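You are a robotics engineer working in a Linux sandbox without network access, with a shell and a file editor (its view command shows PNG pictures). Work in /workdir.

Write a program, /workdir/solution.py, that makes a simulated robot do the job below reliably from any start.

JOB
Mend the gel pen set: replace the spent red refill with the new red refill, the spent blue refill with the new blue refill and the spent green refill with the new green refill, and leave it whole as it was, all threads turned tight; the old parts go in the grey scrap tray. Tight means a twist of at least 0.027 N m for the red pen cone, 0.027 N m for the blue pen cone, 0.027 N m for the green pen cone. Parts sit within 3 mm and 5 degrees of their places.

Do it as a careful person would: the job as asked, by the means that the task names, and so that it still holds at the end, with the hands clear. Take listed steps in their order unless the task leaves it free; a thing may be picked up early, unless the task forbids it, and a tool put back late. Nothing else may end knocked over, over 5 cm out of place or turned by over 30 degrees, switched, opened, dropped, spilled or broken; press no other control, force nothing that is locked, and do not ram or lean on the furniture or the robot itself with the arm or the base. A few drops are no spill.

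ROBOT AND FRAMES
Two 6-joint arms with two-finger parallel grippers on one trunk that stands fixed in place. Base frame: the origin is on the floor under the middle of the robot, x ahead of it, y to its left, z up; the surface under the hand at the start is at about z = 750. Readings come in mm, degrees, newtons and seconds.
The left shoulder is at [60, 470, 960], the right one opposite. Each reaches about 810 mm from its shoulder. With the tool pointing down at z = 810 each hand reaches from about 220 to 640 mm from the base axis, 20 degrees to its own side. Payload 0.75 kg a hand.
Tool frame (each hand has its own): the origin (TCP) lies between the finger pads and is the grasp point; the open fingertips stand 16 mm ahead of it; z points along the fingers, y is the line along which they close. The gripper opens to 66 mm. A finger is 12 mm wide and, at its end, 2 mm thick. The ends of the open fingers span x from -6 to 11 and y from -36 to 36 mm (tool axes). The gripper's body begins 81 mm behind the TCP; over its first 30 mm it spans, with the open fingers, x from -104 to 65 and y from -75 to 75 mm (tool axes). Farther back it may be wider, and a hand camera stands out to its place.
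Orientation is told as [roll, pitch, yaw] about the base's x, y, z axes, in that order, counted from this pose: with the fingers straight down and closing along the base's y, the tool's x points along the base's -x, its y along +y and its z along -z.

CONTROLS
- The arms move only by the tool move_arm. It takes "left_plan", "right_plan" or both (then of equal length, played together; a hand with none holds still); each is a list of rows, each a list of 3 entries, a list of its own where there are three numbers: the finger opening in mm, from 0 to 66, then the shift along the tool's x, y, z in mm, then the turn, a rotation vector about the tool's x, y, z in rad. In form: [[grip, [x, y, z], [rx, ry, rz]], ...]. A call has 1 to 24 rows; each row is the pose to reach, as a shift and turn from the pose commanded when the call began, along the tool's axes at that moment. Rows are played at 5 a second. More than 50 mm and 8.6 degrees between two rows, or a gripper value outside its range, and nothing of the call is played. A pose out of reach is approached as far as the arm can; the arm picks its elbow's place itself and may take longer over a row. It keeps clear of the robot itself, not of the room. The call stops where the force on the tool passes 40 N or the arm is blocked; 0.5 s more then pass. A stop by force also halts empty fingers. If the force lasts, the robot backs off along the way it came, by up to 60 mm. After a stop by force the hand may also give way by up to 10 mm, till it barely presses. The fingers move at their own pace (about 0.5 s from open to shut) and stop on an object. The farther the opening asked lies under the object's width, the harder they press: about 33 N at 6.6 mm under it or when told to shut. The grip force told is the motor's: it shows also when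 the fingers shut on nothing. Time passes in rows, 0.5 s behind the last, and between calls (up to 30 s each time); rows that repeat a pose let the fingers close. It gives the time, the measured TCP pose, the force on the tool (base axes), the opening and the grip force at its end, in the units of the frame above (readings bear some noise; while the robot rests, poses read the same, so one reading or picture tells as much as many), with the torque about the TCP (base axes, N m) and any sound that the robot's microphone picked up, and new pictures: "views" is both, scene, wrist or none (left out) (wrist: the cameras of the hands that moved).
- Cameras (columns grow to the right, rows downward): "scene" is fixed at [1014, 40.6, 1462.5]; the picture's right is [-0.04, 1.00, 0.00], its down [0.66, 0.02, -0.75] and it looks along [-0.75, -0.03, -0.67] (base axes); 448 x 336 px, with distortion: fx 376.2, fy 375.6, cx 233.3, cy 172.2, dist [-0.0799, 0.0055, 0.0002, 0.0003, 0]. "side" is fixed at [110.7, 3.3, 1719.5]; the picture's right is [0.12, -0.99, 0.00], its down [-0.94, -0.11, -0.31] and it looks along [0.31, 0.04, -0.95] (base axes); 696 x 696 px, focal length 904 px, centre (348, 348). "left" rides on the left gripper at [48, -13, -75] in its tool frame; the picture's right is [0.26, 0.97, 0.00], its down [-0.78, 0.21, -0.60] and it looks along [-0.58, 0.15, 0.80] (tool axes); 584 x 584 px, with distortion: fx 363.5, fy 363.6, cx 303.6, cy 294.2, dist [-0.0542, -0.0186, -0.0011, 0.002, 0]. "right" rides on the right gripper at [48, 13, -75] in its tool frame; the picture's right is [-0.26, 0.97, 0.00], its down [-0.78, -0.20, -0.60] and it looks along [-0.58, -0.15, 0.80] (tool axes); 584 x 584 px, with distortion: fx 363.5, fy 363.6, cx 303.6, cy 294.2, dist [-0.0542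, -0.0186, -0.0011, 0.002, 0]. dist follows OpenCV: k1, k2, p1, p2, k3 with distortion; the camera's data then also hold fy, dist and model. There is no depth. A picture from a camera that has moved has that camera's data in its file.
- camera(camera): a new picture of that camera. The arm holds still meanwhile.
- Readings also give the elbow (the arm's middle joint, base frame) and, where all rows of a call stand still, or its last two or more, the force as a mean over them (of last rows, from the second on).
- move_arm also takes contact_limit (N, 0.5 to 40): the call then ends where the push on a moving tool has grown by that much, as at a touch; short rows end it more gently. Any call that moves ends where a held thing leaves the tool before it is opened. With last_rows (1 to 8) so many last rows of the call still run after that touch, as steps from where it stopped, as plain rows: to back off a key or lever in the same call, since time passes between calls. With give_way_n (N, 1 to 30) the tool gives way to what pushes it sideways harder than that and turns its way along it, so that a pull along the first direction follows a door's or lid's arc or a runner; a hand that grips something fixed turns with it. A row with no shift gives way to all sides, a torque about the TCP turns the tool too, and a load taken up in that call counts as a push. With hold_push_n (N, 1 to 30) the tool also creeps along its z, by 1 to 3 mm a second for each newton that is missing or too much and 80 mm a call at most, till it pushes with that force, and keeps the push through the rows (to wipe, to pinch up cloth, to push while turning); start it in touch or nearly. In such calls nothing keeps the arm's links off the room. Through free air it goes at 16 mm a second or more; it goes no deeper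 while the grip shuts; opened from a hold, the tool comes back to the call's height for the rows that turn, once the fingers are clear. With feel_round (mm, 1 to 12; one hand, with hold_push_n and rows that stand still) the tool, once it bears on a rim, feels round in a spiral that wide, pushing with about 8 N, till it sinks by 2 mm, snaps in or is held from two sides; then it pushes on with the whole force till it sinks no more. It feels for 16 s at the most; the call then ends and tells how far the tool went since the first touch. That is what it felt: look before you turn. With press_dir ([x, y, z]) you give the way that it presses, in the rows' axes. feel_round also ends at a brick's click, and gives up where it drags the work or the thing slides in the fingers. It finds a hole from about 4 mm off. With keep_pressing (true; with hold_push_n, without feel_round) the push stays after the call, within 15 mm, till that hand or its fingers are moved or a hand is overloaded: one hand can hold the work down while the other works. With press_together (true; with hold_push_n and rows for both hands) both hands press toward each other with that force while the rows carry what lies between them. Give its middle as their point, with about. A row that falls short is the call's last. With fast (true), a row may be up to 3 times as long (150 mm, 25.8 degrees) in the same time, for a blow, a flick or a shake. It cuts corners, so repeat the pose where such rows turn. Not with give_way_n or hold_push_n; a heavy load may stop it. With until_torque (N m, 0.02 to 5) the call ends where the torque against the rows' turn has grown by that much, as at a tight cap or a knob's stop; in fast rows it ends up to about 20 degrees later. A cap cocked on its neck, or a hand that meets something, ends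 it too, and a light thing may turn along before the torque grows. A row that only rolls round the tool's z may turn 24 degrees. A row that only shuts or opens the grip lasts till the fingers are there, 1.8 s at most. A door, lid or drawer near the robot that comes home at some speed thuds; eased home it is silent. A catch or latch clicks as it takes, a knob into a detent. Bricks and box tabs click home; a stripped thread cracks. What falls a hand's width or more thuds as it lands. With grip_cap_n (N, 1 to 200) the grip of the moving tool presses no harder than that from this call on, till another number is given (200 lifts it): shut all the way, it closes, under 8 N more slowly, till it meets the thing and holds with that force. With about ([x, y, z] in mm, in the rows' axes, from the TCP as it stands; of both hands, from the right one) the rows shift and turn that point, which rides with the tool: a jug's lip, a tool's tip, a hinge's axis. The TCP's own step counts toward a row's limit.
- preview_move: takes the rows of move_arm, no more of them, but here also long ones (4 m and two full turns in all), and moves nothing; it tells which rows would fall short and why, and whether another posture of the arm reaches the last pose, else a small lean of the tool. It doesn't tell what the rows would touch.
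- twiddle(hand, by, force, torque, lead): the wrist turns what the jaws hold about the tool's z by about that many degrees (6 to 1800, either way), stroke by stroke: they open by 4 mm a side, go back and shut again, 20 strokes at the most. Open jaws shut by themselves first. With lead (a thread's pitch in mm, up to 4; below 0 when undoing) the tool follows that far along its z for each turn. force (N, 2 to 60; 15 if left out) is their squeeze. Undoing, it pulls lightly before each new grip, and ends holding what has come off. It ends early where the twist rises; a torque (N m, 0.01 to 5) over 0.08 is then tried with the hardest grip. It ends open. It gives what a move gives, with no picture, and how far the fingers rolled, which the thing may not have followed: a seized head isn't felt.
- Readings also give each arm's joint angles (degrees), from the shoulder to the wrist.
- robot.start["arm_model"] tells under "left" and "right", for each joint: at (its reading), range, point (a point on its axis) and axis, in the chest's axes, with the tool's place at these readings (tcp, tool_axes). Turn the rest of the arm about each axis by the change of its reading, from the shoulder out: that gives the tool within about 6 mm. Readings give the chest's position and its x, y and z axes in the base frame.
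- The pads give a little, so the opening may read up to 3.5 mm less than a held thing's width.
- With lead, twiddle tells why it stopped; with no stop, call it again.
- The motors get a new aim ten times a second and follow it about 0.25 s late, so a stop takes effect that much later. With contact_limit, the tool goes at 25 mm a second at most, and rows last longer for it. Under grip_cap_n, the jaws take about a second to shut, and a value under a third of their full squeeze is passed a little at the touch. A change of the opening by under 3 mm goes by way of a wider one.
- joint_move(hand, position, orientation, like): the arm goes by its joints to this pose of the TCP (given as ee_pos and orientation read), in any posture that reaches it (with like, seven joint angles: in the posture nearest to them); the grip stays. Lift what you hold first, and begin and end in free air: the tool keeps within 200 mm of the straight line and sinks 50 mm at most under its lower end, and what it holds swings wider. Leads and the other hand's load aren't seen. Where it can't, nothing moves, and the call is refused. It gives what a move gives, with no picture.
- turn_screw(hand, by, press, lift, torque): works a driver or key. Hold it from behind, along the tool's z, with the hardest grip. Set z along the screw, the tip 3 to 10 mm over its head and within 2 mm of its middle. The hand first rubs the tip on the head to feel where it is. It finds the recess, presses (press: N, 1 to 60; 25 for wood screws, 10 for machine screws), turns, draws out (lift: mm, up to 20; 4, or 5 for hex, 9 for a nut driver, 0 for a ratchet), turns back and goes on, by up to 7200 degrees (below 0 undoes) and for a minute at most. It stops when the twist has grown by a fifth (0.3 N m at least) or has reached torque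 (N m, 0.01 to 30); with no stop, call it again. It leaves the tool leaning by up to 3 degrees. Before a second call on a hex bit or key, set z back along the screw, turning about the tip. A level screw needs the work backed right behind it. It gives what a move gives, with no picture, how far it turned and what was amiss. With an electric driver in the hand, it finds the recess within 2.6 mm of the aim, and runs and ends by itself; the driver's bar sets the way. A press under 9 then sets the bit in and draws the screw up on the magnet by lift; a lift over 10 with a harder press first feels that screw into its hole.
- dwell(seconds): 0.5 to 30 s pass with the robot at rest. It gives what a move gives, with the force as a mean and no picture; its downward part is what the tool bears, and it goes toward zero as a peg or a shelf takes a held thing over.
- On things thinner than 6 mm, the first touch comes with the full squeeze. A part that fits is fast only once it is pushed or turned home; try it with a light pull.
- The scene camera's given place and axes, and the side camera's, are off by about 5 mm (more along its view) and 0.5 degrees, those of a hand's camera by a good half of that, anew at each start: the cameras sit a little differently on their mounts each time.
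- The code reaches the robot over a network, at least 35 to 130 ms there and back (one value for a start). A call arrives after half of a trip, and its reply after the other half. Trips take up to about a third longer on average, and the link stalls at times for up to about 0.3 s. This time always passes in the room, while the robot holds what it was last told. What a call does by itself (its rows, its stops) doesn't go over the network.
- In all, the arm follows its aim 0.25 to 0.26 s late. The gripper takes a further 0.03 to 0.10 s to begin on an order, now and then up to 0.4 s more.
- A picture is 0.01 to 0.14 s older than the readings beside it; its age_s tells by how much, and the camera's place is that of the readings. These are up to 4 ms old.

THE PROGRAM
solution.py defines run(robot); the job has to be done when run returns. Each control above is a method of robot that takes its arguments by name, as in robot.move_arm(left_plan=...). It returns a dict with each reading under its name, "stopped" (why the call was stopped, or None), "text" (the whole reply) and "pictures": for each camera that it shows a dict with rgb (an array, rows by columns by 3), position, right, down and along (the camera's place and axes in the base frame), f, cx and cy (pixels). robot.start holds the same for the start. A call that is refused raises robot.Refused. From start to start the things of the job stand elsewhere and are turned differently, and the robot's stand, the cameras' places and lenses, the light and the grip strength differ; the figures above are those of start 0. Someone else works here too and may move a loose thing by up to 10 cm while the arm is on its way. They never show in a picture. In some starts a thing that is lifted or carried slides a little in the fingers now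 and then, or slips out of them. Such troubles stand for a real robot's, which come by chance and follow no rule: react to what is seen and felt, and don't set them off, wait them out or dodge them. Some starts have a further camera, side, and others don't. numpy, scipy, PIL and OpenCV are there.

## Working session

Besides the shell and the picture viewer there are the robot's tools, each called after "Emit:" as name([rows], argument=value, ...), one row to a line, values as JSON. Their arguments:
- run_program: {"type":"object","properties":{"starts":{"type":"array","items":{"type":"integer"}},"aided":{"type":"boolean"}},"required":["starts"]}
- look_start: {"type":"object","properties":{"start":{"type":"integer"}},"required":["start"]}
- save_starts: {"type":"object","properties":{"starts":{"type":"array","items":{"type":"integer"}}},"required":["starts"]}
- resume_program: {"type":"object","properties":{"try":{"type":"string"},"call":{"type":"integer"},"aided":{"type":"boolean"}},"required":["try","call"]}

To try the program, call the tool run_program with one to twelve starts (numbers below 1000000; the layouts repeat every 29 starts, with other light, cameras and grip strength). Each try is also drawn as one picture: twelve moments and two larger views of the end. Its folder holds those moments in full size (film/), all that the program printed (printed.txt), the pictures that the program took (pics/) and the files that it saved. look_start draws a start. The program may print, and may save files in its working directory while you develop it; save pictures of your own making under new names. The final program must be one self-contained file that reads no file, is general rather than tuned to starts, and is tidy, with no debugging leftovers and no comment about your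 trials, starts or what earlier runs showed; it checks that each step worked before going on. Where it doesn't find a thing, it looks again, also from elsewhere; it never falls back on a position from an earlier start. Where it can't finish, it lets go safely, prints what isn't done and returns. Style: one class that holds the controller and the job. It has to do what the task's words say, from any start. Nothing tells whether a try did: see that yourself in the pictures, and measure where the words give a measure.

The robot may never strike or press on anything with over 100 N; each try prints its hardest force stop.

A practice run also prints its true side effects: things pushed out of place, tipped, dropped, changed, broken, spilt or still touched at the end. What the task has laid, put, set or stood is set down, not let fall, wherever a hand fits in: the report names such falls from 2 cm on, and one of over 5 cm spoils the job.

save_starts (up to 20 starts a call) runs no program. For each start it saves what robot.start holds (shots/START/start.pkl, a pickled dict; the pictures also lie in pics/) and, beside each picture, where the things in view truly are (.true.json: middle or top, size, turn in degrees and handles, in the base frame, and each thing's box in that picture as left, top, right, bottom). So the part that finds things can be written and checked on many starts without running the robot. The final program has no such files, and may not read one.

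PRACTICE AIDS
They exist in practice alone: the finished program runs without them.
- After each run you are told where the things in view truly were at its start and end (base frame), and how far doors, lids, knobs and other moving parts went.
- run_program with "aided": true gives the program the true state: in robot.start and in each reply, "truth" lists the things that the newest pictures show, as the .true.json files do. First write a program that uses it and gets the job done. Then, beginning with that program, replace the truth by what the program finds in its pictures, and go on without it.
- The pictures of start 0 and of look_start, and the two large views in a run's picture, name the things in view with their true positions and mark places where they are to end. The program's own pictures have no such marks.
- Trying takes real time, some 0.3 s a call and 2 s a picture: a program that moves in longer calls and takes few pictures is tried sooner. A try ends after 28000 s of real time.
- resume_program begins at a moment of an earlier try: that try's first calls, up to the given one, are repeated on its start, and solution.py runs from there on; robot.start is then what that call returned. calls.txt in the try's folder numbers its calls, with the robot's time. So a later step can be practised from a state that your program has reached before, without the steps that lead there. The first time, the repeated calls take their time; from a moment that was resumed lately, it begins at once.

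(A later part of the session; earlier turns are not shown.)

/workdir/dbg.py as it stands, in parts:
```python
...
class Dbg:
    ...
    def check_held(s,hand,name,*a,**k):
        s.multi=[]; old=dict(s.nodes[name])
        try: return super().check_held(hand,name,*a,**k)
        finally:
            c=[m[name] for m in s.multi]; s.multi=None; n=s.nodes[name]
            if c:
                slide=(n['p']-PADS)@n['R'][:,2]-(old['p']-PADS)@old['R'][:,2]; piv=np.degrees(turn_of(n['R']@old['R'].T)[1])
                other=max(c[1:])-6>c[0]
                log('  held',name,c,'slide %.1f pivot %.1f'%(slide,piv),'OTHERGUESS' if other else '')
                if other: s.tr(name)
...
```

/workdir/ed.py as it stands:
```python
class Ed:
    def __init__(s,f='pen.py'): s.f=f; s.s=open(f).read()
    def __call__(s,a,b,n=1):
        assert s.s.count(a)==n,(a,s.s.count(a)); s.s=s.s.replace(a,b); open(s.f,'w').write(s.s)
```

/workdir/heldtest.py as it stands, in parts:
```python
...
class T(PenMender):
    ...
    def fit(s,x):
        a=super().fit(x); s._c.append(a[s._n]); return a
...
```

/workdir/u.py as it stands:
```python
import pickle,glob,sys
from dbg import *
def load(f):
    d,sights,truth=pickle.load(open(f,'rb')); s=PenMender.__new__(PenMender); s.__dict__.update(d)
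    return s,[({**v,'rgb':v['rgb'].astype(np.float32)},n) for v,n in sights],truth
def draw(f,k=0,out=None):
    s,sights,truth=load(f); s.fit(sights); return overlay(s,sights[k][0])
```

View /workdir/m.png

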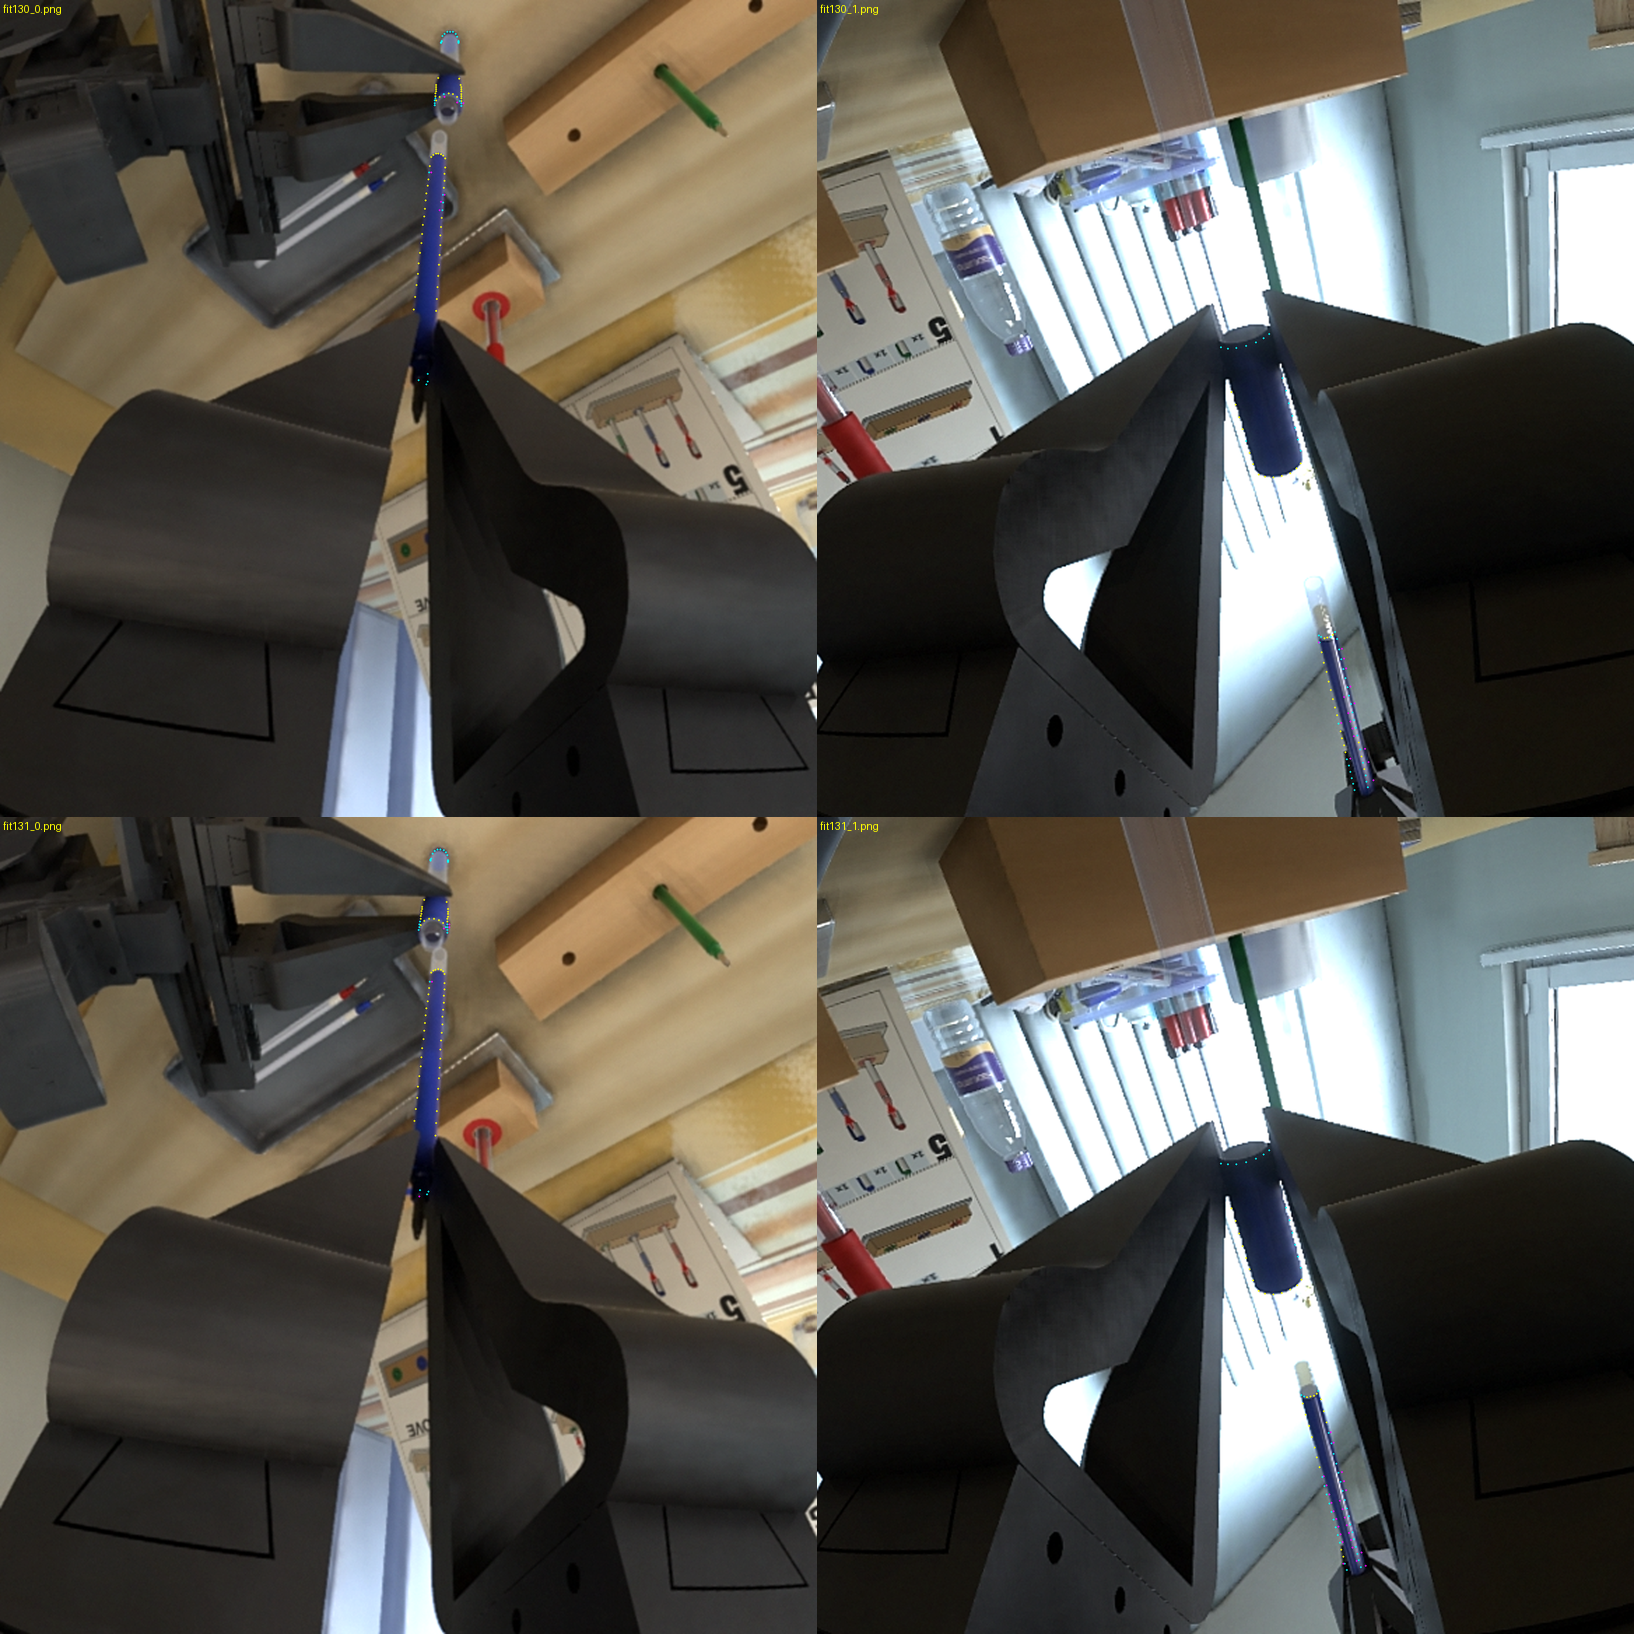

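```bash
cd /workdir && python - <<'E'
from ed import Ed
rep=Ed()
rep('''            agree = self.fit(sights)[name] - 6 * bool(slide or pivot)
''','''            agree = self.fit(sights)[name]
            agree -= (5 + 0.1 * agree) * bool(slide or pivot)
''')
E
sed -i 's/other=max(c\[1:\])-6>c\[0\]/other=max(c[1:])*0.9-5>c[0]/' dbg.py
time python heldtest.py 033_start139 refill,cap,cone,barrel "[(0,0),(4,0),(9,0),(-6,0),(0,6),(0,-11)]"
```

```text
t139 011 to_work red barrel  -0.9  -1.1 29 |  -0.7  -1.2 30 |  -1.0  -1.1 29 |  -1.1  -1.1 29 |  -1.1  -0.7 29 |  -0.7  -1.9 29
t139 014 uncap red cap  -1.1   0.0 25 |   0.2   0.0 25 |   2.7  -0.5 24 |  -2.8   0.1 26 |  -0.6   5.5 25 |  -0.1  -8.1 26
t139 015 park red cap  -0.1   0.1 24 |   0.5  -0.2 21 |   1.3  -0.8 20 |  -0.8   0.9 21 |   0.0   5.4 19 |   1.3  -6.4 22
t139 017 to_work red barrel  -0.1   0.4 35 |   0.0   0.3 35 |   8.8   0.3 35 |  -0.2   0.5 36 |  -0.2   1.2 35 |  -0.1  -1.2 35
t139 024 uncone red cone   0.8   0.3 20 |   2.4   0.1 21 |   4.5  -0.2 21 |  -1.8  -0.2 20 |   0.5   4.1 20 |   1.6  -5.3 20
t139 025 park red cone   0.1   0.2 15 |   0.7   0.3 16 |   1.6   0.3 16 |  -1.0   0.1 15 |  -0.0   6.1 15 |  -0.1  -9.5 16
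t139 027 put_bac red barrel   0.3  -0.5 50 |   0.4  -0.5 51 |   0.6  -0.5 51 |   0.0  -0.4 51 |   0.3  -0.3 51 |   0.2  -0.9 51
t139 031 put_bac red barrel   0.1   0.3 26 |   0.7   0.2 26 |   1.7   0.2 26 |  -0.6   0.3 26 |   0.2   0.1 25 |   0.3  -4.8 19
t139 032 put_bac red barrel  -0.3   0.9 18 |   0.8   0.7 18 |   7.7   0.5 18 |  -1.4   0.8 18 |  -0.5   4.1 18 |  -0.5   2.0 20
t139 041 to_work red barrel  -0.7  -0.1 37 |  -0.6  -0.3 37 |  -0.9  -0.0 37 |  -1.0  -0.1 37 |  -1.0   0.6 36 |  -0.2  -2.1 37
t139 045 fetch_r red refill  -0.2  -0.8 47 |   1.8  -1.4 46 |   5.2  -1.4 45 |  -6.7  -2.5 47 |  -1.4  -0.4 47 |  -2.6  -4.1 47
t139 046 insert red refill   1.2   1.0 50 |   2.5   0.6 52 |   4.2   0.1 44 |  -4.0  -0.7 52 |   0.8   1.2 46 |  -2.8  -1.1 49
t139 049 insert red refill  -0.0  -0.1 56 |   0.3  -0.1 55 |   7.1   0.1 55 |  -6.1  -0.1 56 |  -0.1   0.1 55 |  -0.1  -0.2 56
t139 050 insert red refill  -0.0   0.2 35 |   0.3   0.0 35 |   9.0   0.2 35 |  -6.1   0.3 35 |   0.4   0.5 34 |   0.2  -0.2 35
t139 051 insert red refill   0.8  -0.8 17 |   1.5  -0.7 17 |   9.0  -0.3 17 |  -5.8  -0.5 17 |  -0.8   2.2 17 |  -0.3  -6.6 17
t139 055 cone_on red cone  -0.2   0.1 16 |   1.4  -0.2 16 |   3.4  -0.5 17 |  -2.6   0.4 17 |  -0.3   5.9 16 |   0.3  -7.5 17
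t139 056 cone_on red cone   0.1   0.1 22 |   0.8   0.1 22 |   1.9  -0.0 22 |  -1.2   0.2 22 |  -0.5   1.8 22 |   0.9  -2.8 22
t139 058 cone_on red cone   0.1  -0.6 24 |   0.7  -0.6 24 |   1.3  -0.6 24 |  -0.8  -0.7 24 |   0.0   2.1 24 |   0.2  -5.8 24
t139 061 cone_on red cone   0.1  -0.4 23 |   0.7  -0.5 23 |   1.4  -0.5 23 |  -0.8  -0.5 23 |   0.1   2.5 23 |   0.0  -5.2 24
t139 064 cone_on red cone   0.2   0.3 24 |   0.8   0.2 24 |   1.6   0.0 24 |  -0.7   0.3 24 |   0.2   2.6 24 |   0.3  -6.1 24
t139 068 to_work red barrel  -0.0  -0.1 37 |   0.0  -0.2 36 |  -0.1  -0.1 36 |  -0.2  -0.0 37 |  -0.2   0.8 37 |   0.2  -1.6 36
t139 071 cap_on red cap   0.5  -0.2 19 |   2.0  -0.4 20 |   4.8  -0.9 18 |  -2.7   0.4 21 |   0.4   4.9 19 |   0.9  -7.8 20
t139 072 cap_on red cap   0.1   0.7 21 |   0.6   0.2 22 |   1.2  -0.9 23 |  -0.8   1.3 21 |  -0.2   5.3 22 |   1.0  -6.8 22
t139 075 cap_on red cap  -0.0  -0.6 27 |   0.4  -1.2 26 |   1.0  -1.9 26 |  -0.7   0.2 27 |   0.2  -1.9 27 |   0.8  -4.1 27
t139 077 put_bac red barrel   0.4  -0.2 48 |   0.6  -0.2 48 |   0.8  -0.3 49 |   0.2  -0.2 49 |   0.4   0.0 50 |   0.3  -0.3 48
t139 081 put_bac red barrel   0.6   0.1 28 |   1.0   0.1 29 |   1.3   0.0 27 |  -7.7  -0.0 20 |   0.1   4.3 19 |   0.5  -5.0 19
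t139 084 put_bac red barrel   0.2  -0.4 22 |   0.6  -0.1 23 |   1.3   0.1 22 |  -0.5  -0.1 22 |   0.5   4.7 22 |   0.4  -5.4 19
t139 085 put_bac red barrel  -0.4   0.6 17 |   0.2   0.5 19 |   0.2   2.4 19 |  -1.2   0.7 18 |  -0.5   3.7 19 |  -0.5   1.4 18
t139 089 to_work blue barrel  -0.6  -0.4 30 |  -0.4  -0.5 30 |   6.9  -0.9 29 |  -0.8  -0.4 30 |  -0.7  -0.2 29 |  -0.4  -0.8 29
t139 092 uncap blue cap  -0.4   0.0 26 |   0.7  -0.2 24 |   2.2  -0.4 25 |  -1.9   0.2 26 |  -0.3   5.8 25 |   0.0  -7.8 26
t139 093 park blue cap  -0.1  -0.0 25 |   0.5  -0.4 24 |   1.0  -1.0 24 |  -0.8   0.7 24 |  -0.5   3.4 24 |   1.0  -4.3 24
t139 095 to_work blue barrel  -0.1   0.5 39 |   0.0   0.3 39 |   8.0   0.6 37 |  -0.2   0.5 40 |  -0.2   1.2 37 |   0.1  -1.2 39
t139 102 uncone blue cone   0.6  -0.1 25 |   2.1  -0.7 25 |   4.0  -1.4 25 |  -1.7   0.7 25 |  -0.1   1.7 25 |   1.9  -3.6 25
t139 103 park blue cone  -0.1   0.4 17 |   0.6   0.2 15 |   1.3  -2.4 16 |  -1.4  -0.8 16 |  -0.1   6.1 16 |  -0.1  -7.0 16
t139 105 put_bac blue barrel   0.8  -0.5 48 |   0.9  -0.5 48 |   1.0  -0.5 48 |   0.6  -0.5 48 |   0.8  -0.4 48 |   0.8  -0.6 48
t139 109 put_bac blue barrel   0.8   0.0 24 |   1.7   0.1 24 |   2.6   0.3 23 |  -0.3   0.0 23 |   0.1   4.5 22 |   0.5  -5.0 19
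t139 110 put_bac blue barrel  -0.6   0.4 20 |   0.4   0.2 20 |   6.7   0.4 20 |  -1.4   0.4 20 |  -0.7   2.9 20 |  -0.6  -0.1 20
t139 119 to_work blue barrel  -0.5  -0.2 37 |  -0.4  -0.2 37 |  -0.5  -0.2 37 |  -0.7  -0.1 37 |  -0.7   0.5 37 |  -0.2  -1.7 37
t139 123 fetch_r blue refill   1.0   0.1 43 |   4.0   0.4 42 |   7.8   0.7 41 |  -3.8  -0.4 43 |   0.9   1.3 41 |  -0.9  -2.1 44
t139 124 insert blue refill  -1.3   0.5 68 |  -0.2   0.6 65 |   0.4   0.4 62 |  -2.6   0.5 60 |  -1.3   0.6 61 |  -2.7   0.6 66
t139 127 insert blue refill   0.1  -0.2 56 |   0.5  -0.2 55 |   7.2  -0.2 55 |  -6.0  -0.3 55 |   0.8  -0.0 56 |   0.1  -0.4 56
t139 128 insert blue refill   0.0   0.7 34 |   4.0   0.7 34 |   9.0   0.7 34 |  -6.0   0.7 33 |  -0.7   0.8 34 |  -1.5  -0.4 34
t139 129 insert blue refill  -0.4   0.7 16 |   4.2   0.1 15 |  13.2   0.5 16 |  -5.8   0.7 14 |   0.0   4.4 16 |   0.1  -8.0 15
t139 133 cone_on blue cone  -0.0   0.4 17 |   1.5  -0.1 18 |   3.4  -0.9 18 |  -2.2   1.2 16 |  -0.7   2.8 17 |   0.6  -6.6 18
t139 134 cone_on blue cone  -0.0   0.3 25 |   0.7   0.0 25 |   1.6  -0.3 25 |  -1.1   0.5 24 |  -0.1   2.5 25 |   0.4  -4.1 25
t139 137 cone_on blue cone   0.3   0.5 23 |   0.8   0.4 23 |   1.3   0.3 23 |  -0.4   0.6 23 |   0.3   2.7 23 |  -0.2  -0.8 23
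t139 141 to_work blue barrel  -0.1   0.1 39 |  -0.1   0.1 39 |   0.1  -0.7 38 |  -0.3   0.3 38 |  -0.3   0.8 37 |   0.1  -1.8 38
t139 144 cap_on blue cap   0.4  -0.2 28 |   1.2  -0.4 29 |   2.6  -0.7 28 |  -1.0   0.0 28 |   0.3   4.8 28 |   0.8  -7.5 28
t139 145 cap_on blue cap   0.0   0.2 25 |   0.4  -0.1 26 |   1.1  -0.7 25 |  -0.6   0.8 26 |  -0.2   5.3 23 |   0.9  -6.0 28
t139 147 cap_on blue cap   0.1  -0.0 29 |   0.4  -0.3 29 |   0.8  -0.8 29 |  -0.5   0.6 29 |  -0.3   3.5 28 |   0.6  -2.9 28
t139 149 put_bac blue barrel   0.7  -0.2 54 |   0.8  -0.2 54 |   1.0  -0.2 53 |   0.6  -0.2 54 |   0.7  -0.1 53 |   0.6  -0.3 54
t139 153 put_bac blue barrel   0.0  -0.3 20 |   0.4  -0.0 20 |   3.8  -0.2 20 |  -0.6  -2.5 21 |   0.1   4.7 20 |   0.1  -4.9 19
t139 154 put_bac blue barrel  -0.1   0.7 19 |   0.5   0.7 18 |   7.6   0.4 19 |  -1.1   1.0 20 |  -0.3   3.1 19 |  -0.1   0.2 18
t139 158 to_work green barrel  -0.5   0.2 24 |  -0.4   0.2 24 |   7.1  -0.3 24 |  -0.7   0.2 25 |  -0.6   0.5 25 |  -0.0  -3.2 24
t139 161 uncap green cap  -0.3   0.4 20 |   1.2  -0.0 19 |   5.8  -0.6 19 |  -2.6   0.9 21 |  -0.5   5.7 20 |   0.0  -8.1 22
t139 162 park green cap  -0.1   0.4 21 |   0.6  -0.1 22 |   3.4  -1.6 22 |  -1.1   1.1 21 |  -0.7   3.4 21 |   0.6  -4.4 21
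t139 164 to_work green barrel   0.1   0.3 33 |   0.2   0.2 33 |   8.7   0.4 33 |  -0.1   0.4 33 |   0.0   0.9 32 |   0.6  -2.2 32
t139 171 uncone green cone   1.2   0.4 26 |   2.6  -0.0 26 |   4.5  -0.6 26 |  -0.9   1.2 26 |   0.5   1.9 26 |   2.2  -4.4 25
t139 172 park green cone  -0.1   0.8 19 |   0.5   0.9 19 |   1.2   0.8 20 |  -1.0   0.5 19 |  -0.1   2.9 19 |  -0.1   1.5 19
t139 174 put_bac green barrel   0.5  -0.4 52 |   0.6  -0.4 52 |   0.6  -0.4 52 |   0.4  -0.4 52 |   0.6  -0.3 52 |   0.4  -0.5 51
t139 178 put_bac green barrel   0.4  -0.5 23 |   1.0  -0.3 24 |   2.2   0.1 24 |  -0.4  -0.2 24 |  -0.1   4.3 22 |   0.4  -5.3 22
t139 179 put_bac green barrel   0.1   0.4 20 |   0.9   0.3 19 |   6.3   0.1 20 |  -0.8   0.6 20 |  -0.1   3.0 20 |   0.2  -0.2 20
t139 188 to_work green barrel  -0.2   0.1 32 |  -0.0  -0.0 32 |   8.4   0.2 32 |  -0.4   0.1 31 |  -0.4   0.7 32 |   0.2  -1.4 32
t139 192 fetch_r green refill   1.4  -0.2 42 |   4.4   0.2 42 |   8.1   0.5 41 |  -3.3  -0.6 43 |  -0.6   1.7 41 |  -0.4  -2.4 44
t139 193 insert green refill  -0.7   0.5 56 |   0.3   0.5 58 |   1.6   0.6 57 |  -2.1   0.5 57 |  -0.8   0.5 57 |  -1.3   0.4 58
t139 196 insert green refill   0.2   0.0 61 |   0.7   0.1 61 |   1.6   0.1 61 |  -1.7  -0.1 62 |   0.1   0.1 62 |   0.0  -0.1 61
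t139 199 insert green refill   0.1   0.1 57 |   0.3   0.0 57 |   5.5   0.2 57 |  -6.0   0.1 57 |   0.0   0.2 57 |   0.1  -0.0 57
t139 200 insert green refill   0.0   1.0 36 |   4.0   1.0 38 |   9.0   1.0 38 |  -6.0   1.0 37 |  -0.5   1.2 36 |  -1.9   0.6 37
t139 201 insert green refill   0.1   0.7 17 |   4.1   0.6 17 |   9.1   0.7 17 |  -5.9   0.5 17 |  -0.2   3.2 17 |  -0.2  -7.0 17
t139 205 cone_on green cone  -0.5   0.3 19 |   1.1  -0.3 19 |   3.2  -1.1 19 |  -2.8   1.1 19 |  -1.3   2.5 18 |   0.6  -5.2 18
t139 206 cone_on green cone  -0.4   0.0 25 |   0.4  -0.3 25 |   1.3  -0.7 25 |  -1.5   0.3 25 |  -0.6   1.7 25 |   0.0  -3.8 25
t139 209 cone_on green cone   0.4  -0.4 23 |   0.8  -0.5 23 |   1.5  -0.7 23 |  -0.5  -0.4 23 |   0.3   1.5 23 |   0.6  -5.0 23
t139 213 to_work green barrel  -0.1   0.1 28 |   0.0  -0.0 28 |   8.1  -0.1 28 |  -0.2   0.3 27 |  -0.3   1.1 27 |   0.3  -2.2 28
t139 216 cap_on green cap   0.1  -0.8 24 |   1.1  -1.0 23 |   3.2  -1.5 24 |  -1.8  -0.3 23 |  -0.4   5.1 23 |   0.5  -8.0 24
t139 217 cap_on green cap   0.0  -0.0 21 |   0.4  -0.4 21 |   3.6  -2.1 21 |  -0.7   0.6 22 |  -0.2   5.3 21 |   0.8  -4.0 25
t139 219 cap_on green cap  -0.2   0.3 21 |   0.4  -0.0 21 |   3.2  -2.3 20 |  -0.8   0.6 21 |  -0.4   3.8 20 |   1.0  -3.6 22
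t139 221 put_bac green barrel   0.9  -0.3 44 |   1.0  -0.3 44 |   1.1  -0.3 44 |   0.8  -0.3 44 |   0.9  -0.2 44 |   1.3  -4.5 43
t139 225 put_bac green barrel   0.2  -0.7 22 |   0.6  -0.8 22 |   1.2  -0.4 22 |  -0.5  -0.6 21 |   0.1   4.3 21 |   0.5  -5.3 21
t139 226 put_bac green barrel  -0.5   0.1 16 |   0.0   0.1 17 |   7.4   0.2 16 |  -1.3   0.1 17 |  -0.7   3.5 16 |  -0.5  -1.5 17
real	3m56.333s
user	6m26.726s
sys	0m0.298s
```

```bash
cd /workdir && cat solution.py && python -c "import pen" && grep -n "0.1 \* agree\|def overlaps\|self.grey + 0.1" pen.py && df -h /workdir | tail -1 && du -sh runs
```

```text
import sys; sys.path.insert(0,'/workdir')
from dbg import *
def run(robot):
    X(Counter(robot)).run()
376:    def overlaps(self, eye, points, barrel):
694:            agree -= (5 + 0.1 * agree) * bool(slide or pivot)
1004:            wood = self.tray_floor(self.view("right")) > self.grey + 0.1
/dev/vda        252G  6.4G   75G   8% /
4.8G	runs
```

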